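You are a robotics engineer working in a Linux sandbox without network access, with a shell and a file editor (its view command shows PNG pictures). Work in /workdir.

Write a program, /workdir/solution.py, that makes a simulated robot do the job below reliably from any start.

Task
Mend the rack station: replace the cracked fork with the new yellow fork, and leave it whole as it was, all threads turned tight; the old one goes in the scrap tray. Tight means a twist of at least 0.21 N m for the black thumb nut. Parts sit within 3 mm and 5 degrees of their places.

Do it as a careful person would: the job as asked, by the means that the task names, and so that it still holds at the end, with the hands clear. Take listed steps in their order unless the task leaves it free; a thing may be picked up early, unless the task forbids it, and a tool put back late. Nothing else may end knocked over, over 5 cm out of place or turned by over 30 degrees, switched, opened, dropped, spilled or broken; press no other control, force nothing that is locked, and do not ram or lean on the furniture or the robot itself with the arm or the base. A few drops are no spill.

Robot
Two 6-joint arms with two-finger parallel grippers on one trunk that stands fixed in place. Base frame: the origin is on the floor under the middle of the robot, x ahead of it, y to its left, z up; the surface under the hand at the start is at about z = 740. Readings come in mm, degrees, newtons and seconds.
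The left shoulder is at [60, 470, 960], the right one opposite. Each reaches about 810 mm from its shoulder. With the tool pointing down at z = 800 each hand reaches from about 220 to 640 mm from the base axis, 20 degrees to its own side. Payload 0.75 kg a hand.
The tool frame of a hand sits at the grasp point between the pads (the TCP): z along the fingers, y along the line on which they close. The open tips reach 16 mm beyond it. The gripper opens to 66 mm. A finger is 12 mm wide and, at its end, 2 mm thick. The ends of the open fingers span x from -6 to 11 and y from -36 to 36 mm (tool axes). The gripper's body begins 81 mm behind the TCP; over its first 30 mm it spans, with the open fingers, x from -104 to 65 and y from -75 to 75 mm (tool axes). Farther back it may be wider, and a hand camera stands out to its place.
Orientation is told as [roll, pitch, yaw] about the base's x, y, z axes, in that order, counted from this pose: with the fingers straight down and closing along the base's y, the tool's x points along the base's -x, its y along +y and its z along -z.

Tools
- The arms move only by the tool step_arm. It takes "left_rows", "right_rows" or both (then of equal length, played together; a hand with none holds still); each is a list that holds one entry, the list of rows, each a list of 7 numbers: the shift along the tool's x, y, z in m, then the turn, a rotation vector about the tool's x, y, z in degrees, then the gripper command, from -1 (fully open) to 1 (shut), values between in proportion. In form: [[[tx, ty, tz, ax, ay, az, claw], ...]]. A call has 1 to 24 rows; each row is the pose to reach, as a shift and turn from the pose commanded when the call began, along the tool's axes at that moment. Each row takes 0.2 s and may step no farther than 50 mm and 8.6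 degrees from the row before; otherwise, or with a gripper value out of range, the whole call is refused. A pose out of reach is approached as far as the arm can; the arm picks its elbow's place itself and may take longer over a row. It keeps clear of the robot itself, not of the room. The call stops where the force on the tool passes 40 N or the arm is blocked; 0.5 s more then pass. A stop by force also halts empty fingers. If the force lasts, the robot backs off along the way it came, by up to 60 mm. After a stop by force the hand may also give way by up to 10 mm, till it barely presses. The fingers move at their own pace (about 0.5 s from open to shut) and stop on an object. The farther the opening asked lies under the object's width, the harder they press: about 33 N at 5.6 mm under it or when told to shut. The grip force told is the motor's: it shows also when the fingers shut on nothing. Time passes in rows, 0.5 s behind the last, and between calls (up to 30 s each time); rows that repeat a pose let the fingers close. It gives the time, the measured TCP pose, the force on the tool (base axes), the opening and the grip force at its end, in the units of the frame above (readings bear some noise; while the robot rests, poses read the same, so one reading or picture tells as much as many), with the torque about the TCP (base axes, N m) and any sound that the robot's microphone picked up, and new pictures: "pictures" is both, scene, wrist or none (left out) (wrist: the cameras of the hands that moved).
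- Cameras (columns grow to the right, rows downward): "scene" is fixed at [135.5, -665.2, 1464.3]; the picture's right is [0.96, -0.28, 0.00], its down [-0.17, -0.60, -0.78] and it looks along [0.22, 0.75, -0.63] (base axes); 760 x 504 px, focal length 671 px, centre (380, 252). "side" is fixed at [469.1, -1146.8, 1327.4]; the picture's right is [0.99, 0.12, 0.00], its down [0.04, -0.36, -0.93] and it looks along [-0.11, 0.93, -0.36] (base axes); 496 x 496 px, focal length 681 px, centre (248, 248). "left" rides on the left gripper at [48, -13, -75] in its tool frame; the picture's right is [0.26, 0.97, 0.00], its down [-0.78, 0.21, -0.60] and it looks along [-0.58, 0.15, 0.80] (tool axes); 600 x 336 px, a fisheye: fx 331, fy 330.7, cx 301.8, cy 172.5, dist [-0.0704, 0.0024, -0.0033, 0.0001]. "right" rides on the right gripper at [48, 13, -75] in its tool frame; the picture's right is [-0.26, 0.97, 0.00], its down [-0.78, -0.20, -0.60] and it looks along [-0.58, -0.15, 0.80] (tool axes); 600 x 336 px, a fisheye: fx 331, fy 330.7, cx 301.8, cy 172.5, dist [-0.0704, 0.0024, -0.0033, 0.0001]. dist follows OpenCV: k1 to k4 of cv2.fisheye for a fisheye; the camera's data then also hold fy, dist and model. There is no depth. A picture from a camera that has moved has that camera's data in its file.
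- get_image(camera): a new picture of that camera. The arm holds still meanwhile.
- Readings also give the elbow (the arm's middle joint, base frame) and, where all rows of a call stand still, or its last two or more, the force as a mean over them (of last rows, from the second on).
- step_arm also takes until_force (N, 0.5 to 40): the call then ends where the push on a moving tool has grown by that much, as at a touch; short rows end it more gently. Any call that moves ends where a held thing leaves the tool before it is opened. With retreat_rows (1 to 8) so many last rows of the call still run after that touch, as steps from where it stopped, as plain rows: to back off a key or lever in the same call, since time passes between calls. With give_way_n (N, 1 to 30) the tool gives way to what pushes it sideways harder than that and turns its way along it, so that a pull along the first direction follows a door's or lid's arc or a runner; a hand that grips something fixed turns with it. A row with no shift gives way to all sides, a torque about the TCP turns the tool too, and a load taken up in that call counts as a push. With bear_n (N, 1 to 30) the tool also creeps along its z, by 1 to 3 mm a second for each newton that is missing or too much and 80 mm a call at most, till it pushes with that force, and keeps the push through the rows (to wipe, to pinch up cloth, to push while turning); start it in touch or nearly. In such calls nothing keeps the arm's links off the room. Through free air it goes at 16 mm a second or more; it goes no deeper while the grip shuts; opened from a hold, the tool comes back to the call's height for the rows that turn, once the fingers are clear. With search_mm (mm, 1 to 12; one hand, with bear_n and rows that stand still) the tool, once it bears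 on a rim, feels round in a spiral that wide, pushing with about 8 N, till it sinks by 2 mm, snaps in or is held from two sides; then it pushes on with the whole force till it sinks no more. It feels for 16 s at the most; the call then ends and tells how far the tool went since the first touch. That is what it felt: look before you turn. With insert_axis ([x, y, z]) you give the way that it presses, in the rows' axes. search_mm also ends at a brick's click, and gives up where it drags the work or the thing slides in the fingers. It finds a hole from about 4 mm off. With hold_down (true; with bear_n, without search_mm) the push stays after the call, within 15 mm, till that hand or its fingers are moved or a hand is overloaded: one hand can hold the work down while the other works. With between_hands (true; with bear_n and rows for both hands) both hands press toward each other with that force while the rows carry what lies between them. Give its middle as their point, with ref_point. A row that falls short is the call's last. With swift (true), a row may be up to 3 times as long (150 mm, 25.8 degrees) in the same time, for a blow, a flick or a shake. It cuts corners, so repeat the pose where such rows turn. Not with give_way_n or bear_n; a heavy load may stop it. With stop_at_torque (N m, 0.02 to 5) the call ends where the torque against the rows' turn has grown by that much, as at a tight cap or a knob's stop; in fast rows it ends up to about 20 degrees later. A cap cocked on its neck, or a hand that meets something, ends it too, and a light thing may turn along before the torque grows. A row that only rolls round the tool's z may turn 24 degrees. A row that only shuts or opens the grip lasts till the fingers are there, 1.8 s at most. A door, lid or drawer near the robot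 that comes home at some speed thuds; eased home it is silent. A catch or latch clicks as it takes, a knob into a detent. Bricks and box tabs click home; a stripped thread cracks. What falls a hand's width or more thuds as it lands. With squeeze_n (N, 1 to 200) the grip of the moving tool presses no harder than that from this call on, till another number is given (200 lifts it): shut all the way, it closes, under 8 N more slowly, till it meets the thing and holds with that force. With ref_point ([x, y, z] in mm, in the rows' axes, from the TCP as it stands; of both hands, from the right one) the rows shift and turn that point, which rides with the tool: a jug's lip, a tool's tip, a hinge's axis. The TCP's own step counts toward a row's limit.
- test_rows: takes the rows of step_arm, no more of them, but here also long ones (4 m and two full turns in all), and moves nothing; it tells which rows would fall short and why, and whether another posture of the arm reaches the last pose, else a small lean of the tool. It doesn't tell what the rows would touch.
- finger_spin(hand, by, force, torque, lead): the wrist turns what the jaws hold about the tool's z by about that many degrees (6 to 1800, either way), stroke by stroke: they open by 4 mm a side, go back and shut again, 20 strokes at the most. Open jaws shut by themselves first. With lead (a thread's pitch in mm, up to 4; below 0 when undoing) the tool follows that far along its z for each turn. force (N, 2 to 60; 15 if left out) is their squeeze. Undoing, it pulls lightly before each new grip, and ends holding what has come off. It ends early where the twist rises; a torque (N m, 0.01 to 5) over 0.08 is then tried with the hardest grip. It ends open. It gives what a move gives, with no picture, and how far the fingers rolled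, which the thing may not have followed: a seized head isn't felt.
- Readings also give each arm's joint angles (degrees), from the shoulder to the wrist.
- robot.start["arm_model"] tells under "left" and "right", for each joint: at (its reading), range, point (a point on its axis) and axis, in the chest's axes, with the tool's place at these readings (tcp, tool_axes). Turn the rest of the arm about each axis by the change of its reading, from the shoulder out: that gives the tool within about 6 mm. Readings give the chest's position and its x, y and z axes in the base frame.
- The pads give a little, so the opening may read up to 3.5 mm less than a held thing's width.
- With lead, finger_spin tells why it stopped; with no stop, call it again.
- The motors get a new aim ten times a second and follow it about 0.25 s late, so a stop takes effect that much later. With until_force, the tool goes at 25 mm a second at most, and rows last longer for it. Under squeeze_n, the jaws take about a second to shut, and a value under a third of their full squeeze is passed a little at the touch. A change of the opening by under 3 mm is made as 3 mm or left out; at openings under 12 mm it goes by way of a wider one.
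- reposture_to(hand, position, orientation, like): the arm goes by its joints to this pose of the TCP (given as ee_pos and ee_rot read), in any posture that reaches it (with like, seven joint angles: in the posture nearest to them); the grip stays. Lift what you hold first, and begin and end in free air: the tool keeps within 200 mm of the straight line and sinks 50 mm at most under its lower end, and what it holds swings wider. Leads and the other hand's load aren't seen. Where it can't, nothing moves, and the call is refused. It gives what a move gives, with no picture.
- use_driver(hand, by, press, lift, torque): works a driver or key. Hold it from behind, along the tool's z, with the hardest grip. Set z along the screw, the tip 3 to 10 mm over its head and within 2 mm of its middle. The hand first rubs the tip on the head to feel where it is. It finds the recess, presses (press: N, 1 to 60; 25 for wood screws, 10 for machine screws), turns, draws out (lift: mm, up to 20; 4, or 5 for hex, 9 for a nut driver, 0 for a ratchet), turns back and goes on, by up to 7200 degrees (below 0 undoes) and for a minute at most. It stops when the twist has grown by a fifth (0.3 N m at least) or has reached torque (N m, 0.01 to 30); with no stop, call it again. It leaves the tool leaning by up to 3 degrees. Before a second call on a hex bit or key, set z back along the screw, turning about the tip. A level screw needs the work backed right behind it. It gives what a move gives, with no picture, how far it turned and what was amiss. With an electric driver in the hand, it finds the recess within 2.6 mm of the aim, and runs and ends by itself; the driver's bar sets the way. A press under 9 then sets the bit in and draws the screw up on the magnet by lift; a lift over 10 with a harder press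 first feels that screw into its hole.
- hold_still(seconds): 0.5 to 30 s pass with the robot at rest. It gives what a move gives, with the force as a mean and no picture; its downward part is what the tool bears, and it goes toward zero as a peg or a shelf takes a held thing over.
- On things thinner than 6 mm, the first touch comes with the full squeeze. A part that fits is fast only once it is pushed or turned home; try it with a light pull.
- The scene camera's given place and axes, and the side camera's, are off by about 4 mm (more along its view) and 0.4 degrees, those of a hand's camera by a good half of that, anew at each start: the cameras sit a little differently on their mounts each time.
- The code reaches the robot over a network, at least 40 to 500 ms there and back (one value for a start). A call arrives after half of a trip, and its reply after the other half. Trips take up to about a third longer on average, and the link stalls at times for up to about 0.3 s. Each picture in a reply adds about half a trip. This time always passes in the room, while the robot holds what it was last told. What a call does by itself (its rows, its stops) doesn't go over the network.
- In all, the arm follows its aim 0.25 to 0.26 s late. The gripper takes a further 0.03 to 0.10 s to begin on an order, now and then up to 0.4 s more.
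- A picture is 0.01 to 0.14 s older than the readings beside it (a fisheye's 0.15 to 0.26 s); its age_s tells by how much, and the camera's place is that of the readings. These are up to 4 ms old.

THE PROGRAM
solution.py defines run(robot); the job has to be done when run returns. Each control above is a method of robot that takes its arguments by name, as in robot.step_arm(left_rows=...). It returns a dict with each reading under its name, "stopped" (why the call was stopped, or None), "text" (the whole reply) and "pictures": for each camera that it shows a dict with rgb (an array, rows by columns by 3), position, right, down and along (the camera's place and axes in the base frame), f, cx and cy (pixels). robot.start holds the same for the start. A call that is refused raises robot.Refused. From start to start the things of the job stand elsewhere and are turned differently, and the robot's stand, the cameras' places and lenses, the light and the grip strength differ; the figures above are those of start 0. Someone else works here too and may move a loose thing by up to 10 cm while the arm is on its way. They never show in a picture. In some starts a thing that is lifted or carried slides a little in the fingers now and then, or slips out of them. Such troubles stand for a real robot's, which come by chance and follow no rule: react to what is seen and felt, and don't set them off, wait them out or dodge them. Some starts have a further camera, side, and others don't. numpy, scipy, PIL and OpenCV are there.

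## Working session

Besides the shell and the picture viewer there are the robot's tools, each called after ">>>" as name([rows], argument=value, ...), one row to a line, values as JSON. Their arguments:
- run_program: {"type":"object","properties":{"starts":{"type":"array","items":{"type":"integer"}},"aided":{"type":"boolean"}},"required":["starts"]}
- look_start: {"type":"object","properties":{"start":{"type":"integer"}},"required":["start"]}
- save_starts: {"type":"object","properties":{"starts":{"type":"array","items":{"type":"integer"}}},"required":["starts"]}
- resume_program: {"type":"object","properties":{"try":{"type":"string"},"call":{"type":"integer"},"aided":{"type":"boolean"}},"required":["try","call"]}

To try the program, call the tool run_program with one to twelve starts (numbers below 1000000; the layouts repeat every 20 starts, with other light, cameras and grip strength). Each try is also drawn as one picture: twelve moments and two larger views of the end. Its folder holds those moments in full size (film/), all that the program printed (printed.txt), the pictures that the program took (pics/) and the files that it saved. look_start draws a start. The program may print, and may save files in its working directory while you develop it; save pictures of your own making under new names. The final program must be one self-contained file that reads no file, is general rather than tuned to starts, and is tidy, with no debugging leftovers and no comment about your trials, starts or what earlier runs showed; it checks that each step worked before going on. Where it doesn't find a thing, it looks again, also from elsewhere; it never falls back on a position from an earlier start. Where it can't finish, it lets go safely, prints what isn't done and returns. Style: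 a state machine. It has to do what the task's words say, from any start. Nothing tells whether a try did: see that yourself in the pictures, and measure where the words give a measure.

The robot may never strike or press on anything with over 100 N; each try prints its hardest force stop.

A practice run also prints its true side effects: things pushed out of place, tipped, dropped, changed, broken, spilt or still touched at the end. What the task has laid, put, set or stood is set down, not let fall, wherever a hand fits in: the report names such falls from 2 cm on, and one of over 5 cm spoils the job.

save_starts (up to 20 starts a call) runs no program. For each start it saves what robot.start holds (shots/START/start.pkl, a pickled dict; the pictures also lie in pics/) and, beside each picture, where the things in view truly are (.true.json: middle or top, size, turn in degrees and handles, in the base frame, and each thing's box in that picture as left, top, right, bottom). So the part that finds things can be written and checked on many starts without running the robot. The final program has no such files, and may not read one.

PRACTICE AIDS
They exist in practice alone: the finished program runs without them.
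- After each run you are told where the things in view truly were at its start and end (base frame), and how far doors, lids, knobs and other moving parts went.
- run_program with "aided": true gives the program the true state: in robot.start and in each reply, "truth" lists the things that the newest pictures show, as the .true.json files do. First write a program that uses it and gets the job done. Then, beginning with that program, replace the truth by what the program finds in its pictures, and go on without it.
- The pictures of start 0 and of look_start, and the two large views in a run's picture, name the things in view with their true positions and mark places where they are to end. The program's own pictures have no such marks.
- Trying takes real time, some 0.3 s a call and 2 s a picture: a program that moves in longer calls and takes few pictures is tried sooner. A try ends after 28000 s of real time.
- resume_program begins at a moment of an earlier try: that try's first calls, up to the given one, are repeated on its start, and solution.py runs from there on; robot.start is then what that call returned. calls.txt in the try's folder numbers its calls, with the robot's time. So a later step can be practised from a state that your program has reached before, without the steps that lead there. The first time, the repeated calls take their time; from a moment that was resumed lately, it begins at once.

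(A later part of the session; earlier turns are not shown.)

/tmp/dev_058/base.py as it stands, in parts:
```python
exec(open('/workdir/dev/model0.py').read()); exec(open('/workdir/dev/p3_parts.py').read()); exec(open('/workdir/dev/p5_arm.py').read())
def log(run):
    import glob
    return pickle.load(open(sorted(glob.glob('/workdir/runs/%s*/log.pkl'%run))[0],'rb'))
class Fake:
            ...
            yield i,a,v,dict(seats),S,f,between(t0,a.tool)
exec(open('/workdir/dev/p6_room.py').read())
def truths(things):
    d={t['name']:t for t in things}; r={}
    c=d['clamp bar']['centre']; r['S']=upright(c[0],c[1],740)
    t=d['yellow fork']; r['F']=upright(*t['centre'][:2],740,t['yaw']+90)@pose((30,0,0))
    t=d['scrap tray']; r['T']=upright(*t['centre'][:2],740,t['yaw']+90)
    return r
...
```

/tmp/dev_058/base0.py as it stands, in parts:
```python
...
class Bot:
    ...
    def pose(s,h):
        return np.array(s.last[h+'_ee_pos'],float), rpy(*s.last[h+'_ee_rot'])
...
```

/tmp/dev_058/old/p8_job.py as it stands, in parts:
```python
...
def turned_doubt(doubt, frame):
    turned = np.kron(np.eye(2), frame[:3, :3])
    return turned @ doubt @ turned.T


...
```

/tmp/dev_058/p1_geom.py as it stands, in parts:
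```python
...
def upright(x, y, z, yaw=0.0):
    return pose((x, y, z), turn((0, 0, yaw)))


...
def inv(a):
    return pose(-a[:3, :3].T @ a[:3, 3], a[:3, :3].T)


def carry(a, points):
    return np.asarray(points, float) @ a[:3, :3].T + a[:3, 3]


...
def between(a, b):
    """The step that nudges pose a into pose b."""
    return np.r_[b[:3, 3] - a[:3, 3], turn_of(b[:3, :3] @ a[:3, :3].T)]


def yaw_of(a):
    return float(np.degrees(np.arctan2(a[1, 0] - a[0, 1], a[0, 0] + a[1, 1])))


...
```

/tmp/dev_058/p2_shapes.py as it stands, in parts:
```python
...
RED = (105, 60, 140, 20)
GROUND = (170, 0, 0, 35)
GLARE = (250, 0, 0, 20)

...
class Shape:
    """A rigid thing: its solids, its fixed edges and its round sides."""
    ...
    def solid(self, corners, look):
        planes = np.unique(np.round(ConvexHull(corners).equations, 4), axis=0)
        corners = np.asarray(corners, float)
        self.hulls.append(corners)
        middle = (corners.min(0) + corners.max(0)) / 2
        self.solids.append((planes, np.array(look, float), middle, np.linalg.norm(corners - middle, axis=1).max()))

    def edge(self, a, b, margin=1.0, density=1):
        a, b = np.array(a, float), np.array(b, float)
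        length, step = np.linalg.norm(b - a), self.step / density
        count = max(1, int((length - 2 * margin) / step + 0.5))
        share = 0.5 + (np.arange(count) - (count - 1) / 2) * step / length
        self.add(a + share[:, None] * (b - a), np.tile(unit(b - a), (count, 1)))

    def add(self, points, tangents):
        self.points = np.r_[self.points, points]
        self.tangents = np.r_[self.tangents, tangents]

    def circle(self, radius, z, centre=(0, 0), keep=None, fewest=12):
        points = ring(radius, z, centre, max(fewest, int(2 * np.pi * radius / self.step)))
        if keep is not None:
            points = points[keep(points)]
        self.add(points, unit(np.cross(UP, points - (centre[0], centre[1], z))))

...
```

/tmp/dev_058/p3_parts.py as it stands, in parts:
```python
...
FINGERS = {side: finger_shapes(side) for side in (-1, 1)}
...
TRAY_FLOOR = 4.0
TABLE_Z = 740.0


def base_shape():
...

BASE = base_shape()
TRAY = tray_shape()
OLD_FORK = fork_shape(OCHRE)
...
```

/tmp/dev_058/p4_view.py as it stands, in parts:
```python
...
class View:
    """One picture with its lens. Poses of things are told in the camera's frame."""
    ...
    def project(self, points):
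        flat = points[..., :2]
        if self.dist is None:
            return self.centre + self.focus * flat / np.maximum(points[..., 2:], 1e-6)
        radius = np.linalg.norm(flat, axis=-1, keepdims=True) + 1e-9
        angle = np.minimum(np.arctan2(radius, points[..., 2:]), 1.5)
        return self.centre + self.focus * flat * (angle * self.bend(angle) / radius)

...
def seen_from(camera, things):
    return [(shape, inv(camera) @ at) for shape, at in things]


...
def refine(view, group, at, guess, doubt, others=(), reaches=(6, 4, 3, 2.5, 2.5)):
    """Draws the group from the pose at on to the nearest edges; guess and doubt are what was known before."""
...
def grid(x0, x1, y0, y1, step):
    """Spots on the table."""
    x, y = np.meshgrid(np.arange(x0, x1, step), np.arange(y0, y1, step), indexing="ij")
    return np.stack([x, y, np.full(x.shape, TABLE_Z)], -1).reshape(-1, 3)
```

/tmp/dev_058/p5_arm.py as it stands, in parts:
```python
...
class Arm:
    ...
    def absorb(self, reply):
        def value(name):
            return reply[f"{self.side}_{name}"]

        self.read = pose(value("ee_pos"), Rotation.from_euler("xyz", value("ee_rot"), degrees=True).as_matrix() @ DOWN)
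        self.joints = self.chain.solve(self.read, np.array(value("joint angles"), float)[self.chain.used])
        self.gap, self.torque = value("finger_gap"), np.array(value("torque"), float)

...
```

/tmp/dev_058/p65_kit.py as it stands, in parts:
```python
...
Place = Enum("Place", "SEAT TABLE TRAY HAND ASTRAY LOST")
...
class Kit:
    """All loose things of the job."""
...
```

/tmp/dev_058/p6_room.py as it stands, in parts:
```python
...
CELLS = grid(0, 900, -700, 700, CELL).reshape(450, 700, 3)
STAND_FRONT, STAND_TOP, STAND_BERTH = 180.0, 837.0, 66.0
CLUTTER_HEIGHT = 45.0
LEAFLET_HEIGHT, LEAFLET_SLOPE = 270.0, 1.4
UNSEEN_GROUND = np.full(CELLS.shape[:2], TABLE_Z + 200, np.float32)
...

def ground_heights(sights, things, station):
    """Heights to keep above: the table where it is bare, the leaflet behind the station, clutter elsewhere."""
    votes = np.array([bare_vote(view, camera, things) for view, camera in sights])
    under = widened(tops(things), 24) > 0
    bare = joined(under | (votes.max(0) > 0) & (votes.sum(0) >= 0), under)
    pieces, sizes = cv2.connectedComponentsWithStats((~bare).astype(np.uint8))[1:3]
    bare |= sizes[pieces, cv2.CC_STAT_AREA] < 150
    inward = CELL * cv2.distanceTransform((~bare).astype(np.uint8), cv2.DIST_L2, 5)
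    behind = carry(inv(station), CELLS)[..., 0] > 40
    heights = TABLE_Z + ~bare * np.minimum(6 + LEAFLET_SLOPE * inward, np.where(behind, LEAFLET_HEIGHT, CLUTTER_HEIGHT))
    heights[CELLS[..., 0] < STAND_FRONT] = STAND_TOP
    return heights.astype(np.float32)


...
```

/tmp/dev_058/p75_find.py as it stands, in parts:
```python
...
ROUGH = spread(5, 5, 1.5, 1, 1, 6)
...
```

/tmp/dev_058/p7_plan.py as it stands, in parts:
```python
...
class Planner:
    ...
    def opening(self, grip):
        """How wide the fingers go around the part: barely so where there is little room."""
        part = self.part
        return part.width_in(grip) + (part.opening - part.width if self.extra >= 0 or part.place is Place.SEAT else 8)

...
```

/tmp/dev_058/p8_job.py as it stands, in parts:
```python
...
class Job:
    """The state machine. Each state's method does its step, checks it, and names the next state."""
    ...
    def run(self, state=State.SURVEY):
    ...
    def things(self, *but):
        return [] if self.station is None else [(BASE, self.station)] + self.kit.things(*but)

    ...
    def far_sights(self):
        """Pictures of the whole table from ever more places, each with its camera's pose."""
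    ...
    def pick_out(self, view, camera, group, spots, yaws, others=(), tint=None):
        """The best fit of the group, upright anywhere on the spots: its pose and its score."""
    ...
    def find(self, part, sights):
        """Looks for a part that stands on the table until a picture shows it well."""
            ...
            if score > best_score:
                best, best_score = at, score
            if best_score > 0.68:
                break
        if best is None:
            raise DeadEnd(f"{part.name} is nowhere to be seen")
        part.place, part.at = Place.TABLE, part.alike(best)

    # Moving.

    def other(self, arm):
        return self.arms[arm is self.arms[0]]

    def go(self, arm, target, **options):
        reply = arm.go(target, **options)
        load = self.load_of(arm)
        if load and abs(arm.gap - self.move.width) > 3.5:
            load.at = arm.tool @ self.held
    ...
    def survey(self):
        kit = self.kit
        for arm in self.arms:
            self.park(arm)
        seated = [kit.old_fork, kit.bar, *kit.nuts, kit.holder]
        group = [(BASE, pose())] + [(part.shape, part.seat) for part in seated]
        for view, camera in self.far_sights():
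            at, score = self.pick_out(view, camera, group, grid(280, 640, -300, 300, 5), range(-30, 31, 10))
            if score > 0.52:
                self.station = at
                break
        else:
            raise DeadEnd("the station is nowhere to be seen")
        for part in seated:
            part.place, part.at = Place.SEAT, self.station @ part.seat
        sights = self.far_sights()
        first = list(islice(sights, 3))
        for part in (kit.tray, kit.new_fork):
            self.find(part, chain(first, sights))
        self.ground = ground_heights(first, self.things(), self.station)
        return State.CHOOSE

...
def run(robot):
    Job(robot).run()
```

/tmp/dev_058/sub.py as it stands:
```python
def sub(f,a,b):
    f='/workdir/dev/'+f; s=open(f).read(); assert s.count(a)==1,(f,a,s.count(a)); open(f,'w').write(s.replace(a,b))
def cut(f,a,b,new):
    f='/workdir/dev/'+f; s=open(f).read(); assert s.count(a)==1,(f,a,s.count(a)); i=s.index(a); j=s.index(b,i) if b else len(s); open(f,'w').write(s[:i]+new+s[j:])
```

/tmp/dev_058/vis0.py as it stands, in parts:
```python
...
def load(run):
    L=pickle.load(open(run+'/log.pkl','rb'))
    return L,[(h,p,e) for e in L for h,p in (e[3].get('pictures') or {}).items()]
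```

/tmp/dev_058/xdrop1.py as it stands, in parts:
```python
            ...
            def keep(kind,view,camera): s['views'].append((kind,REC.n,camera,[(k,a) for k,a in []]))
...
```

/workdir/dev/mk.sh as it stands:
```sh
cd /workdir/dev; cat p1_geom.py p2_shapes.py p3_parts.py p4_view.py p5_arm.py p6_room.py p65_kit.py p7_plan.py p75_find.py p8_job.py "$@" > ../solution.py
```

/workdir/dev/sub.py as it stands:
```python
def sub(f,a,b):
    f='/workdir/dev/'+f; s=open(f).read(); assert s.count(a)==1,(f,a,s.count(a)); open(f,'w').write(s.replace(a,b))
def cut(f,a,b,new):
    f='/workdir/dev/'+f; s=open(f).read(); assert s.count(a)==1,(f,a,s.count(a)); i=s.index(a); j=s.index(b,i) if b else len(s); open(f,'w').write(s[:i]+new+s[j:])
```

```bash
cd /workdir && python - <<'E'
exec(open('/workdir/dev/sub.py').read())
sub('p2_shapes.py',"GROUND = (170, 0, 0, 35)\n","PAPER = (250, 5, 0, 20)\nGROUND = (170, 0, 0, 35)\n")
sub('p3_parts.py',"BASE = base_shape()\n",'''def leaflet_shape():
    """A tent of card. Origin under the middle of the foot of its face, which leans back along x."""
    shape = Shape(8.0)
    face = [(0, -210, 0), (0, 210, 0), (134, 210, 265), (134, -210, 265)]
    shape.solid(face + [(193, -210, 0), (193, 210, 0)], PAPER)
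    for a, b in zip(face, face[1:] + face[:1]):
        shape.edge(a, b)
    return shape


BASE = base_shape()
LEAFLET = leaflet_shape()
''')
E
cat > dev/leafev.py <<'E'
import sys; exec(open('/workdir/dev/base.py').read()); exec(open('/workdir/dev/p8_job.py').read())
import time
cv2.setNumThreads(1); D=pickle.load(open('/workdir/dev/leafset.pkl','rb'))
def views(d):
    out=[]
    for p,c,bl in d['pics']:
        t=p['told']; pic=dict(rgb=p['rgb'],f=p['focus'][0],fy=p['focus'][1],cx=p['centre'][0],cy=p['centre'][1],right=t[:3,0],down=t[:3,1],along=t[:3,2],position=t[:3,3])
        if p['dist'] is not None: pic.update(model='fisheye',dist=p['dist'])
        v=View(pic); v.blockers=[(FINGERS[k[1]][k[2]],at) for k,at in bl]; out.append((v,c))
    return out
def job(d):
    J=Job.__new__(Job); J.kit=k=Kit(); J.station=d['S']
    for p in k.all:
        if p.seat is not None: p.place,p.at=Place.SEAT,d['S']@p.seat
    k.new_fork.place,k.new_fork.at=Place.TABLE,d['F']; k.tray.place,k.tray.at=Place.TABLE,d['T']; return J
def true(d):
    S=pose(d['S'][:3,3]); return S@upright(d['leaf']['centre'][0]-d['bar'][0],d['leaf']['centre'][1]-d['bar'][1],0,d['leaf']['yaw']+90)@pose((-96.5,0,0))
def one(r):
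    d=D[r]; J=job(d); x,y=J.station[:2,3]; out=[]; t0=time.time()
    for v,c in views(d):
        at,sc=J.pick_out(v,c,[(LEAFLET,pose())],grid(x+110,x+260,y-120,y+121,6),range(-9,10,3),J.things())
        out.append('%.2f %s'%(sc,'-' if at is None else '(%d,%d,%.0f)'%tuple(between(true(d),at)[[0,1,5]])))
    return r[4:]+' '+' | '.join(out)+' %.0fs'%(time.time()-t0)
if __name__=='__main__':
    from multiprocessing import Pool
    for l in Pool(2).imap(one,list(D)[:int(sys.argv[1])]): print(l,flush=True)
E
OMP_NUM_THREADS=1 OPENBLAS_NUM_THREADS=1 timeout 570 python dev/leafev.py 50
```

```text
start0 0.69 (-5,5,0) | 0.59 (1,93,2) | 0.73 (8,-86,1) 2s
start2 0.62 (13,3,-0) | 0.88 (4,28,3) | 0.85 (6,-37,4) 2s
start3 0.91 (0,-2,0) | 0.69 (5,116,0) | 0.78 (5,-86,-0) 2s
start4 0.63 (6,2,0) | 0.91 (3,117,-0) | 0.86 (3,-17,0) 2s
start6 0.73 (53,24,0) | 0.64 (9,-32,-3) | 0.00 - 2s
start7 0.93 (0,0,0) | 0.68 (1,146,1) | 0.92 (4,-38,1) 2s
start10 0.78 (11,-5,-0) | 0.88 (3,119,1) | 0.80 (0,-13,5) 2s
start11 0.49 (15,-8,0) | 0.89 (3,42,-0) | 0.94 (2,1,1) 2s
start8 0.74 (6,-10,-0) | 0.68 (3,119,-0) | 0.90 (3,1,0) 2s
start9 0.79 (0,1,-0) | 0.94 (3,6,-0) | 0.93 (4,10,-0) 2s
start12 0.83 (0,0,0) | 0.88 (3,33,0) | 0.90 (5,-96,1) 2s
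start13 0.78 (1,0,0) | 0.93 (3,113,0) | 0.94 (2,10,0) 2s
start15 0.70 (12,8,1) | 0.82 (0,2,-2) | 0.00 - 1s
start16 0.59 (0,2,-0) | 0.90 (3,-2,-1) | 0.80 (3,-93,0) 2s
start17 0.50 (22,-17,1) | 0.95 (4,9,-0) | 0.78 (6,-96,2) 2s
start18 0.66 (17,11,1) | 0.82 (4,113,0) | 0.81 (0,-3,2) 2s
start19 0.64 (19,16,-2) | 0.83 (6,44,0) | 0.73 (5,-26,-1) 2s
start21 0.79 (11,4,1) | 0.79 (4,89,0) | 0.72 (5,-115,1) 2s
start22 0.66 (5,12,-3) | 0.88 (6,21,1) | 0.85 (3,-50,3) 2s
start23 0.71 (41,0,0) | 0.85 (13,120,-3) | 0.65 (-1,-83,-6) 2s
start25 0.52 (41,-24,-1) | 0.83 (5,114,-1) | 0.51 (9,-8,-4) 2s
start34 0.85 (0,-1,1) | 0.00 - | 0.00 - 1s
start40 0.69 (15,5,1) | 0.80 (5,87,0) | 0.78 (5,-120,1) 2s
start41 0.60 (0,-6,-0) | 0.88 (-1,123,3) | 0.68 (8,-127,2) 2s
start42 0.73 (21,1,-0) | 0.90 (5,5,4) | 0.87 (6,-32,3) 2s
start43 0.62 (0,-7,-0) | 0.69 (-23,17,5) | 0.00 - 2s
start44 0.78 (7,0,0) | 0.92 (4,119,-0) | 0.89 (3,-30,0) 2s
start45 0.92 (0,0,0) | 0.71 (6,25,-0) | 0.84 (2,-1,1) 2s
start46 0.68 (13,-4,-0) | 0.86 (2,-3,-1) | 0.00 - 2s
start47 0.66 (1,-1,1) | 0.60 (3,156,0) | 0.84 (0,-7,1) 2s
start48 0.75 (10,-1,-1) | 0.58 (2,116,-0) | 0.89 (3,1,0) 2s
start49 0.66 (15,14,1) | 0.94 (2,-1,-1) | 0.81 (3,-35,-0) 2s
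start50 0.93 (0,1,0) | 0.81 (3,91,1) | 0.70 (-1,-18,5) 2s
start51 0.76 (11,0,-0) | 0.92 (3,23,0) | 0.93 (4,6,0) 2s
start60 0.89 (0,-1,0) | 0.76 (4,80,0) | 0.72 (4,-110,-0) 2s
start63 0.54 (16,-8,-1) | 0.83 (5,121,-1) | 0.76 (5,-86,-1) 2s
start66 0.81 (43,15,0) | 0.85 (4,-14,-5) | 0.00 - 2s
start72 0.65 (14,5,1) | 0.90 (4,-10,0) | 0.89 (4,-113,1) 2s
start65 0.64 (15,0,-1) | 0.70 (4,74,-0) | 0.71 (7,-20,-3) 2s
start69 0.49 (14,3,0) | 0.89 (4,-11,0) | 0.79 (3,-27,1) 2s
start30 0.76 (-11,-12,1) | 0.81 (-3,123,3) | 0.67 (10,-77,4) 2s
start33 0.65 (13,3,1) | 0.88 (4,97,0) | 0.94 (2,-1,2) 2s
start36 0.61 (0,-9,-0) | 0.84 (8,-20,2) | 0.84 (2,-112,-2) 2s
start39 0.60 (23,-19,2) | 0.87 (6,32,1) | 0.78 (3,-44,1) 2s
start71 0.53 (2,-20,-0) | 0.58 (6,94,-2) | 0.92 (3,-2,-1) 2s
start74 0.76 (0,0,0) | 0.00 - | 0.22 (-41,-95,8) 1s
start78 0.88 (0,-1,0) | 0.89 (4,119,0) | 0.82 (0,-1,2) 2s
start83 0.71 (17,-5,-1) | 0.77 (5,120,0) | 0.71 (5,-96,2) 2s
start92 0.66 (14,1,1) | 0.91 (3,-6,-0) | 0.90 (5,-102,1) 2s
start95 0.62 (2,11,1) | 0.78 (6,96,1) | 0.00 - 2s
```

```bash
cd /workdir && python - <<'E'
exec(open('/workdir/dev/sub.py').read())
sub('p8_job.py','''    # Moving.
''','''    def find_leaflet(self, sights):
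        """The pose of the leaflet behind the station: its foot as one picture shows it, its ends as they all do."""
        x, y = self.station[:2, 3]
        group, spots = [(LEAFLET, pose())], grid(x + 110, x + 260, y - 120, y + 121, 6)
        foot, score = max((self.pick_out(view, camera, group, spots, range(-9, 10, 3), self.things())
                           for view, camera in sights), key=lambda found: found[1])

        def support(at):
            fits = [refine(view, group, inv(camera) @ at, inv(camera) @ at, turned_doubt(ROUGH, inv(camera)),
                           seen_from(camera, self.things())) for view, camera in sights]
            return sum(fit.count * (fit.score - 0.4) for fit in fits)

        return max((foot @ pose((0, side, 0)) for side in range(-160, 161, 8)), key=support) if score > 0.52 else None

    # Moving.
''')
s=open('/workdir/dev/leafev.py').read()
a=s.index("    for v,c in views(d):"); b=s.index("    return r[4:]")
s=s[:a]+"    at=J.find_leaflet(views(d)); out=['-' if at is None else '(%d,%d,%.0f)'%tuple(between(true(d),at)[[0,1,5]])]\n"+s[b:]
s=s.replace("print(l,flush=True)","print(l,end='; ',flush=True)")
open('/workdir/dev/leafev.py','w').write(s)
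E
OMP_NUM_THREADS=1 OPENBLAS_NUM_THREADS=1 timeout 570 python dev/leafev.py 50
```

```text
start0 (6,17,1) 4s; start2 (5,12,3) 4s; start3 (0,5,0) 4s; start4 (3,-10,-0) 4s; start6 (53,32,0) 3s; start7 (0,7,0) 4s; start10 (5,-8,1) 4s; start11 (2,1,1) 4s; start8 (3,1,0) 4s; start9 (3,-1,-0) 4s; start12 (3,7,1) 5s; start13 (2,2,0) 5s; start15 (0,2,-2) 4s; start16 (3,-2,-1) 5s; start17 (4,-6,-0) 5s; start18 (4,9,0) 5s; start19 (6,4,0) 5s; start21 (11,12,1) 4s; start22 (6,13,1) 4s; start23 (4,-31,-3) 4s; start25 (4,2,-1) 4s; start34 (0,-1,1) 3s; start40 (6,7,0) 4s; start41 (5,-12,3) 4s; start42 (4,13,4) 4s; start43 (-18,-46,5) 4s; start44 (3,0,-0) 4s; start45 (0,0,0) 5s; start46 (2,-3,-1) 5s; start47 (0,0,1) 4s; start48 (3,1,0) 4s; start49 (2,-1,-1) 5s; start50 (0,1,0) 4s; start51 (4,-1,0) 5s; start60 (0,-1,0) 4s; start63 (4,1,-1) 4s; start66 (4,-14,-5) 4s; start72 (4,5,0) 5s; start65 (8,-4,-3) 4s; start69 (4,-3,0) 4s; start30 (3,-4,3) 4s; start33 (2,6,2) 5s; start36 (6,6,-2) 4s; start39 (6,-7,1) 4s; start71 (3,-18,-1) 5s; start74 (0,8,0) 4s; start78 (4,0,0) 4s; start83 (5,0,0) 4s; start92 (3,1,-0) 5s; start95 (6,16,1) 4s; 
```

```bash
cd /workdir && python - <<'E'
exec(open('/workdir/dev/sub.py').read())
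cut('p8_job.py','    def find_leaflet','    # Moving.','''    def find_leaflet(self, sights):
        """The leaflet behind the station, if it shows. Few pictures show all of it, so they are weighed together."""
        x, y = self.station[:2, 3]
        group, spots = [(LEAFLET, pose())], grid(x + 110, x + 260, y - 120, y + 121, 6)

        def support(at):
            fits = [refine(view, group, inv(camera) @ at, inv(camera) @ at, turned_doubt(ROUGH, inv(camera)),
                           seen_from(camera, self.things())) for view, camera in sights]
            return sum(fit.count * (fit.score - 0.4) for fit in fits)

        finds = [self.pick_out(view, camera, group, spots, range(-9, 10, 3), self.things()) for view, camera in sights]
        slides = [at @ pose((0, side, 0)) for at, score in finds if score > 0.52 for side in range(-160, 161, 8)]
        return max(slides, key=support, default=None)

''')
E
OMP_NUM_THREADS=1 OPENBLAS_NUM_THREADS=1 timeout 570 python dev/leafev.py 50
```

```text
start0 (6,17,1) 9s; start2 (3,10,4) 10s; start3 (5,4,0) 9s; start4 (3,-10,-0) 10s; start6 (53,32,0) 6s; start7 (6,-5,1) 9s; start10 (11,-5,-0) 9s; start11 (3,-5,-0) 7s; start8 (6,-2,-0) 9s; start9 (3,-1,-0) 9s; start12 (3,7,1) 8s; start13 (3,9,0) 9s; start15 (12,0,1) 6s; start16 (3,-2,-1) 9s; start17 (4,-6,-0) 6s; start18 (4,9,0) 9s; start19 (6,4,0) 9s; start21 (11,12,1) 8s; start22 (5,12,-3) 9s; start23 (41,0,0) 8s; start25 (41,-24,-1) 6s; start34 (0,-1,1) 3s; start40 (6,7,0) 8s; start41 (0,-14,-0) 8s; start42 (21,1,-0) 8s; start43 (0,0,-0) 6s; start44 (7,-7,0) 7s; start45 (0,0,0) 7s; start46 (13,-4,-0) 6s; start47 (0,0,1) 7s; start48 (2,-3,-0) 7s; start49 (3,4,-0) 7s; start50 (4,3,1) 7s; start51 (11,0,-0) 8s; start60 (0,-1,0) 7s; start63 (4,1,-1) 8s; start66 (43,15,0) 5s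; start72 (14,5,1) 9s; start65 (8,-4,-3) 8s; start69 (4,-3,0) 6s; start30 (3,-4,3) 8s; start33 (4,9,0) 8s; start36 (7,3,2) 7s; start39 (6,-7,1) 7s; start71 (3,-18,-1) 7s; start74 (0,8,0) 3s; start78 (0,-1,0) 7s; start83 (1,-1,2) 8s; start92 (14,1,1) 8s; start95 (2,3,1) 5s; 
```

```bash
cd /workdir && cat > /tmp/lv.py <<'E'
import sys; sys.argv=sys.argv[:1]; __name__='x'; exec(open('/workdir/dev/leafev.py').read())
rows=[]
for key in ('start6','start23','start42'):
    r=[k for k in D if k.endswith('_'+key)][0]; d=D[r]; J=job(d); x,y=J.station[:2,3]; row=[]
    for v,c in views(d):
        at,sc=J.pick_out(v,c,[(LEAFLET,pose())],grid(x+110,x+260,y-120,y+121,6),range(-9,10,3),J.things()); im=np.uint8(v.rgb[...,::-1]).copy()
        for a,col in ((true(d),(0,200,0)),(at,(0,0,255))):
            if a is None: continue
            for p in v.project(carry(inv(c)@a,LEAFLET.points)): cv2.circle(im,tuple(int(q) for q in p),1,col,-1)
        row.append(cv2.resize(im,(int(im.shape[1]*330/im.shape[0]),330)))
    rows.append(np.hstack(row))
cv2.imwrite('/workdir/v/m.png',np.vstack(rows))
E
python /tmp/lv.py
```

```text
(no output)
```

View /workdir/v/m.png

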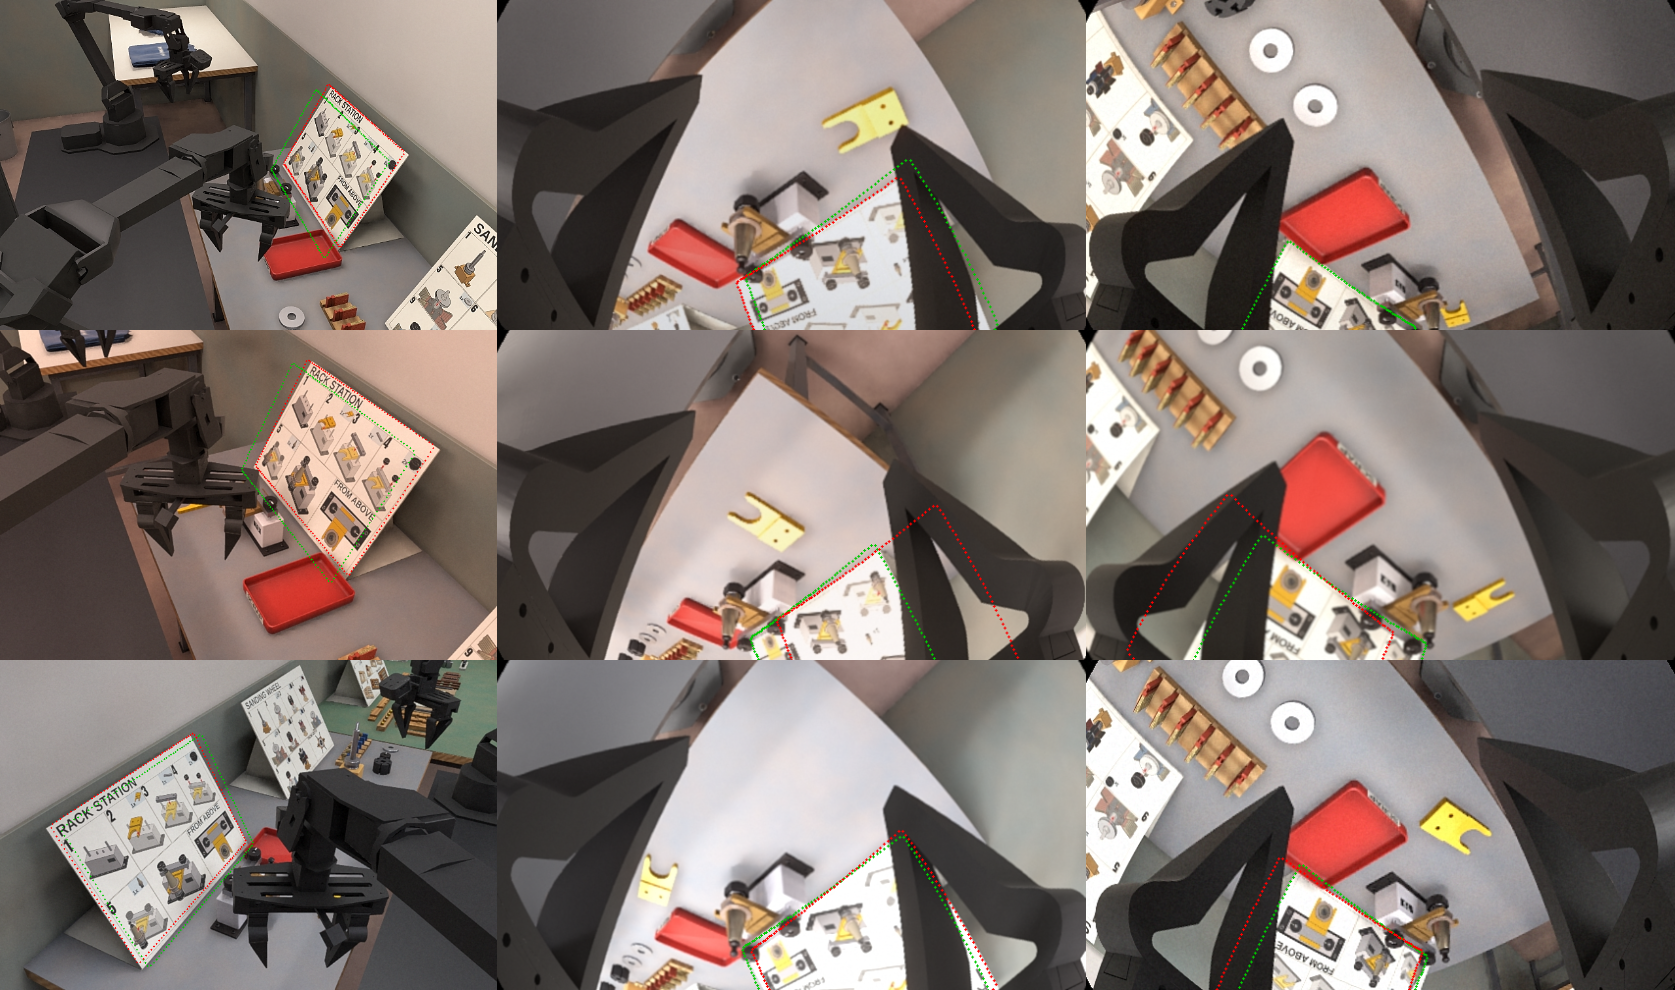

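```bash
cd /workdir && cat > /tmp/ls.py <<'E'
import sys; sys.argv=sys.argv[:1]; __name__='x'; exec(open('/workdir/dev/leafev.py').read())
import json,glob
def one(r):
    d=D[r]; n=int(r.split('start')[-1])%20; T={}
    for f in glob.glob(f'/workdir/shots/{n}/pics/*.true.json'):
        for t in json.load(open(f))['things']: T[t['name']]=t
    tr=truths(list(T.values())); J=job(d); k=J.kit; st=pickle.load(open(f'/workdir/runs/{r}/snaps.pkl','rb'))['start']
    group=[(BASE,pose())]+[(p.shape,p.seat) for p in [k.old_fork,k.bar,*k.nuts,k.holder]]; out=[]
    for nm,v in [(c,View(st['pictures'][c])) for c in ('scene','side') if c in st['pictures']]+[('park',views(d)[0][0])]:
        at,sc=J.pick_out(v,v.told,group,grid(280,640,-300,300,5),range(-30,31,10)); out.append('%s %.2f/%s'%(nm,sc,'-' if at is None else int(np.linalg.norm((at-tr['S'])[:2,3]))))
    e=lambda a,b:'%d'%np.linalg.norm((inv(d['S'])@a-inv(tr['S'])@b)[:2,3])
    return '%s S %s yaw %.0f F %s T %s | '%(r[9:],(d['S']-tr['S'])[:2,3].astype(int),yaw_of(d['S']),e(d['F'],tr['F']),e(d['T'],tr['T']))+' '.join(out)
from multiprocessing import Pool
import __main__; __main__.one=one; one.__module__='__main__'
for l in Pool(2).imap(one,list(D)): print(l,flush=True)
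E
OMP_NUM_THREADS=1 OPENBLAS_NUM_THREADS=1 timeout 575 python /tmp/ls.py
```

```text
0 S [12 -3] yaw 2 F 0 T 5 | scene 0.76/2 side 0.72/11 park 0.38/6
2 S [-6 -3] yaw 3 F 1 T 4 | scene 0.75/2 side 0.72/6 park 0.22/4
3 S [7 0] yaw 0 F 1 T 3 | scene 0.74/7 side 0.74/5 park 0.74/7
4 S [1 6] yaw 0 F 2 T 4 | scene 0.73/6 side 0.73/4 park 0.73/6
6 S [-35 -14] yaw -5 F 2 T 4 | scene 0.77/5 side 0.68/4 park 0.36/5
7 S [-1 -9] yaw 0 F 0 T 2 | scene 0.77/9 side 0.63/11 park 0.78/9
10 S [-3  5] yaw 1 F 2 T 1 | scene 0.75/5 side 0.68/3 park 0.65/6
11 S [-2 -4] yaw 0 F 0 T 2 | scene 0.76/4 side 0.74/7 park 0.76/4
8 S [ 1 -4] yaw 0 F 0 T 2 | scene 0.74/4 side 0.70/10 park 0.74/4
9 S [ 4 -9] yaw 0 F 4 T 0 | scene 0.80/10 side 0.85/5 park 0.81/10
12 S [-1 -2] yaw 0 F 0 T 0 | scene 0.79/3 side 0.68/3 park 0.79/2
13 S [ 7 -1] yaw 0 F 1 T 2 | scene 0.82/7 side 0.74/7 park 0.83/7
15 S [2 0] yaw -0 F 0 T 6 | scene 0.81/2 side 0.68/12 park 0.79/2
16 S [-7 -2] yaw -0 F 1 T 1 | scene 0.75/8 side 0.67/3 park 0.76/8
17 S [  1 -12] yaw -0 F 1 T 3 | scene 0.78/12 side 0.66/5 park 0.77/12
18 S [7 6] yaw -1 F 3 T 6 | scene 0.75/11 side 0.64/6 park 0.63/10
19 S [6 3] yaw -0 F 1 T 3 | scene 0.78/7 side 0.75/11 park 0.78/7
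21 S [-4  3] yaw 0 F 1 T 1 | scene 0.74/6 side 0.74/5 park 0.77/6
22 S [-11  -5] yaw 0 F 1 T 4 | scene 0.78/12 side 0.72/6 park 0.78/12
23 S [-23   9] yaw -4 F 3 T 7 | scene 0.74/9 side 0.64/2 park 0.40/7
25 S [-18  14] yaw -0 F 2 T 4 | scene 0.70/3 side 0.72/7 park 0.18/164
34 S [1 6] yaw -0 F 1 T 4 | scene 0.77/6 side 0.68/8 park 0.77/6
40 S [8 1] yaw -0 F 1 T 3 | scene 0.65/8 side 0.74/3 park 0.61/9
41 S [16 -5] yaw 2 F 15 T 4 | scene 0.68/5 side 0.46/9 park 0.46/3
42 S [-8 -3] yaw 3 F 1 T 2 | scene 0.67/4 side 0.69/12 park 0.28/5
43 S [-1  2] yaw -0 F 2 T 1 | scene 0.83/2 side 0.71/6 park 0.83/2
44 S [-4  2] yaw -0 F 2 T 5 | scene 0.72/5 side 0.76/4 park 0.73/5
45 S [ 0 -2] yaw -0 F 0 T 2 | scene 0.80/2 side 0.72/5 park 0.81/2
46 S [ 2 -6] yaw -0 F 3 T 6 | scene 0.73/7 side 0.75/6 park 0.61/7
47 S [-12   3] yaw -0 F 1 T 2 | scene 0.60/13 side 0.60/13 park 0.61/13
48 S [1 2] yaw -0 F 3 T 2 | scene 0.72/3 side 0.68/11 park 0.72/3
49 S [0 3] yaw -0 F 2 T 1 | scene 0.83/4 side 0.74/5 park 0.83/3
50 S [ 5 -5] yaw 0 F 2 T 0 | scene 0.85/7 side 0.69/5 park 0.85/7
51 S [3 1] yaw 0 F 1 T 4 | scene 0.77/4 side 0.73/8 park 0.78/4
60 S [ 3 -3] yaw 0 F 1 T 0 | scene 0.75/4 side 0.69/7 park 0.76/4
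63 S [ 0 -6] yaw 0 F 0 T 0 | scene 0.81/6 side 0.73/8 park 0.82/6
66 S [-35 -16] yaw -5 F 23 T 3 | scene 0.77/4 side 0.72/7 park 0.29/3
72 S [-4 -5] yaw 0 F 6 T 4 | scene 0.77/6 side 0.66/4 park 0.76/6
65 S [2 3] yaw -0 F 2 T 2 | scene 0.75/4 side 0.67/10 park 0.75/4
69 S [0 2] yaw -0 F 3 T 2 | scene 0.73/2 side 0.63/14 park 0.74/2
30 S [20 23] yaw 4 F 1 T 6 | scene 0.74/5 side 0.75/6 park 0.47/5
33 S [-4 -2] yaw 0 F 6 T 4 | scene 0.74/5 side 0.69/1 park 0.74/5
36 S [10 -2] yaw -0 F 7 T 1 | scene 0.77/10 side 0.71/2 park 0.78/10
39 S [-1 -5] yaw -0 F 0 T 4 | scene 0.76/5 side 0.74/5 park 0.75/6
71 S [ 5 15] yaw -2 F 2 T 2 | scene 0.77/5 side 0.59/6 park 0.26/8
74 S [-6 -5] yaw -0 F 0 T 2 | scene 0.75/8 side 0.72/5 park 0.75/8
78 S [0 7] yaw 0 F 0 T 1 | scene 0.77/7 side 0.73/4 park 0.78/7
83 S [ 2 -3] yaw 0 F 0 T 1 | scene 0.73/3 side 0.71/4 park 0.74/3
92 S [-6  3] yaw 0 F 1 T 0 | scene 0.79/7 side 0.71/2 park 0.78/7
95 S [  6 -12] yaw -1 F 13 T 3 | scene 0.77/3 side 0.68/10 park 0.45/4
```

```bash
cd /workdir && python - <<'E'
exec(open('/workdir/dev/sub.py').read())
cut('p8_job.py','    def find_leaflet','    # Moving.','''    def find_leaflet(self, sights):
        """The leaflet behind the station, if it shows: its foot as the best sight has it, its ends as they all do."""
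        x, y = self.station[:2, 3]
        group, spots = [(LEAFLET, pose())], grid(x + 110, x + 260, y - 120, y + 121, 6)

        def support(at):
            fits = [refine(view, group, inv(camera) @ at, inv(camera) @ at, turned_doubt(ROUGH, inv(camera)),
                           seen_from(camera, self.things())) for view, camera in sights]
            return sum(fit.count * (fit.score - 0.4) for fit in fits)

        finds = [self.pick_out(view, camera, group, spots, range(-9, 10, 3), self.things()) for view, camera in sights]
        foot, score = max(finds, key=lambda find: find[1])
        return max((foot @ pose((0, side, 0)) for side in range(-160, 161, 8)), key=support) if score > 0.52 else None

''')
sub('p8_job.py','''        for view, camera in self.far_sights():
            at, score = self.pick_out(view, camera, group, grid(280''','''        opening = View(self.robot.start["pictures"]["scene"])
        for view, camera in chain([(opening, opening.told)], self.far_sights()):
            at, score = self.pick_out(view, camera, group, grid(280''')
sub('p8_job.py','''        self.ground = ground_heights(first, self.things(), self.station)
''','''        leaflet = self.find_leaflet([(opening, opening.told), *first])
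        self.ground = ground_heights(first, self.things(), self.station, leaflet)
''')
sub('p6_room.py','def ground_heights(sights, things, station):','def ground_heights(sights, things, station, leaflet):')
sub('p6_room.py','''    heights[CELLS[..., 0] < STAND_FRONT] = STAND_TOP
''','''    if leaflet is not None:
        depth, side, _ = np.moveaxis(carry(inv(leaflet), CELLS), 2, 0)
        face = np.clip((depth + 4) * LEAFLET_HEIGHT / LEAFLET_RIDGE, 0, LEAFLET_HEIGHT)
        heights = np.maximum(heights, TABLE_Z + face * (np.abs(side) < LEAFLET_SIDE + 14))
    heights[CELLS[..., 0] < STAND_FRONT] = STAND_TOP
''')
sub('p6_room.py','LEAFLET_HEIGHT, LEAFLET_SLOPE = 270.0, 1.4','CLUTTER_SLOPE = 1.4')
sub('p6_room.py','6 + LEAFLET_SLOPE * inward','6 + CLUTTER_SLOPE * inward')
sub('p6_room.py','CLUTTER_HEIGHT = 45.0\nCLUTTER_SLOPE = 1.4','CLUTTER_HEIGHT, CLUTTER_SLOPE = 45.0, 1.4')
sub('p3_parts.py','TABLE_Z = 740.0\n','LEAFLET_RIDGE, LEAFLET_SIDE, LEAFLET_HEIGHT = 134.0, 210.0, 265.0\nTABLE_Z = 740.0\n')
cut('p3_parts.py','    face = [(0, -210, 0)','    for a, b in zip(face','''    sides = (-LEAFLET_SIDE, LEAFLET_SIDE)
    face = [(0, y, 0) for y in sides] + [(LEAFLET_RIDGE, y, LEAFLET_HEIGHT) for y in sides[::-1]]
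    shape.solid(face + [(193, y, 0) for y in sides], PAPER)
''')
E
cat > dev/survev.py <<'E'
exec(open('/workdir/dev/base.py').read()); exec(open('/workdir/dev/p8_job.py').read())
import glob,json,os,time
cv2.setNumThreads(1)
class Stop(Exception): pass
def one(run):
    L=log(run); F=Fake(L[0][2]); J=Job(F); used=set(); keep={}; t0=time.time()
    def get_image(camera):
        if camera in used: raise Stop(camera)
        used.add(camera); i=min(i for i,e in enumerate(L) if e[0]=='get_image' and e[1]['camera']==camera)
        j=max(j for j in range(i) if 'left_ee_pos' in L[j][2])
        for a in J.arms: a.absorb(L[j][2])
        return L[i][2]
    F.get_image=get_image; J.park=lambda *a:None
    def gh(first,things,station,leaflet): keep['leaf']=leaflet; keep['old']=GH(first,things,station,None); return GH(first,things,station,leaflet)
    globals()['ground_heights']=gh
    try: J.survey()
    except Stop as e: return run,'%s needs more sights'%run[9:],None
    n=int(run.split('start')[-1])%20; T={}
    for f in glob.glob(f'/workdir/shots/{n}/pics/*.true.json'):
        for t in json.load(open(f))['things']: T[t['name']]=t
    tr=truths(list(T.values())); S=J.station; l=T['rack station leaflet']; tl=S@inv(tr['S'])@upright(*l['centre'][:2],740,l['yaw']+90)@pose((-96.5,0,0))
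    e=lambda a,b:'%d'%np.linalg.norm((inv(S)@a-inv(tr['S'])@b)[:2,3])
    txt='%s S%d F%s T%s L%s'%(run[9:],np.linalg.norm((S-tr['S'])[:2,3]),e(J.kit.new_fork.at,tr['F']),e(J.kit.tray.at,tr['T']),'-' if keep['leaf'] is None else '(%d,%d,%.0f)'%tuple(between(tl,keep['leaf'])[[0,1,5]]))
    return run,txt,dict(S=S,g=J.ground,g0=keep['old'],F=J.kit.new_fork.at,T=J.kit.tray.at,start=L[0][2],leaf=tl)
GH=ground_heights
if __name__=='__main__':
    from multiprocessing import Pool
    runs=list(pickle.load(open('/workdir/dev/leafset.pkl','rb'))); out={}
    for r,t,w in Pool(2).imap(one,runs):
        print(t,end='; ',flush=True)
        if w: out[int(r.split('start')[-1])]=w
    pickle.dump(out,open('/workdir/dev/worlds2.pkl','wb'))
E
OMP_NUM_THREADS=1 OPENBLAS_NUM_THREADS=1 python dev/survev.py
```

```text
0 needs more sights; 2 S2 F2 T2 L(6,11,0); 3 S7 F1 T3 L(0,5,0); 4 S6 F2 T3 L(3,-2,-0); 6 S5 F2 T6 L(5,21,0); 7 S9 F0 T2 L(3,1,0); 10 S5 F2 T2 L(5,0,0); 11 S4 F0 T2 L(2,1,1); 8 S4 F0 T4 L(3,1,0); 9 S10 F4 T0 L(3,-1,-0); 12 S3 F0 T1 L(3,-1,1); 13 S7 F1 T2 L(2,1,-0); 15 S2 F0 T6 L(0,3,-2); 16 S8 F0 T1 L(3,-2,-1); 17 S12 F1 T3 L(4,-6,0); 18 S11 F3 T6 L(0,5,3); 19 S7 F1 T3 L(6,4,0); 21 S6 F1 T1 L(4,1,0); 22 S12 F1 T4 L(6,-3,1); 23 S9 F3 T1 L(2,2,-1); 25 S3 F2 T0 L(3,1,-1); 34 S6 F1 T4 L(0,-1,1); 40 needs more sights; 41 S5 F3 T3 L(3,3,0); 42 S4 F1 T3 L(3,0,-0); 43 S2 F2 T1 L(-17,-53,5); 44 S5 F2 T5 L(3,0,-0); 45 S2 F0 T2 L(0,0,0); 46 S7 F3 T6 L(2,-2,-1); 47 S13 F1 T2 L(0,1,2); 48 S3 F3 T2 L(3,2,1); 49 S4 F1 T2 L(3,6,-1); 50 S7 F2 T0 L(0,-6,-0); 51 S4 F1 T4 L(3,0,-0); 60 S4 F1 T0 L(0,-1,0); 63 S6 F0 T1 L(4,0,-1); 66 S4 F2 T3 L(5,-3,0); 72 needs more sights; 65 S4 F2 T4 L(3,2,1); 69 S2 F2 T4 L(4,-2,0); 30 S5 F2 T5 L(12,6,1); 33 S5 F4 T4 L(2,5,1); 36 S10 F7 T1 L(7,0,2); 39 S5 F0 T4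 L(6,-15,1); 71 S5 F3 T2 L(4,1,-0); 74 S8 F0 T2 L(0,8,0); 78 S7 F0 T1 L(4,0,-0); 83 S3 F0 T1 L(5,0,-0); 
Still running in the background as job /tmp/bash_jobs.1000/6c4ed53fbd1f (pid 15448).
```

```bash
sleep 30; cat /tmp/bash_jobs.1000/6c4ed53fbd1f/stdout | tail -c 100; cd /workdir; python - <<'E'
exec(open('/workdir/dev/base.py').read())
R=list(pickle.load(open('/workdir/dev/leafset.pkl','rb')))
for r in R:
    if r.split('start')[-1] in ('0','40','72','43'):
        L=log(r); print(r,[(i,e[1]['camera']) for i,e in enumerate(L[:30]) if e[0]=='get_image'])
W=pickle.load(open('/workdir/dev/worlds2.pkl','rb')); ims=[]
for s in (71,74,83,92,43,7):
    w=W[s]; g=cv2.cvtColor(np.clip(w['g']-740,0,255).astype(np.uint8)[::-1,::-1].copy(),cv2.COLOR_GRAY2BGR)
    def px(p): return int(699-(p[1]+700)/2),int(449-p[0]/2)
    cv2.polylines(g,[np.array([px(p) for p in carry(w['leaf'],np.array([(0,-210,0),(0,210,0),(193,210,0),(193,-210,0)]))])],True,(0,0,255)); cv2.putText(g,str(s),(105,70),0,.7,(0,255,0),2)
    cv2.circle(g,px(w['S'][:2,3]),4,(0,255,0),-1); cv2.circle(g,px(w['F'][:2,3]),4,(0,255,255),-1)
    ims.append(g[50:400,100:600])
cv2.imwrite('/workdir/v/m.png',np.vstack([np.hstack(ims[:3]),np.hstack(ims[3:])]))
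E
```

```text
(0,8,0); 78 S7 F0 T1 L(4,0,-0); 83 S3 F0 T1 L(5,0,-0); 92 S7 F1 T0 L(4,1,-1); 95 S3 F3 T3 L(6,0,1); 051_start0 [(4, 'scene'), (5, 'left'), (6, 'scene'), (8, 'left'), (11, 'right'), (14, 'left'), (19, 'right'), (21, 'right'), (23, 'right'), (26, 'right')]
042_start40 [(3, 'scene'), (4, 'scene'), (6, 'left'), (9, 'right'), (12, 'left'), (16, 'left'), (18, 'left'), (20, 'left'), (26, 'left')]
041_start43 [(5, 'scene'), (6, 'scene'), (8, 'left'), (10, 'right'), (13, 'right'), (15, 'right'), (17, 'right'), (21, 'right'), (29, 'right')]
044_start72 [(4, 'scene'), (5, 'scene'), (7, 'left'), (10, 'right'), (13, 'left'), (16, 'left'), (18, 'left'), (20, 'left'), (24, 'left')]
```

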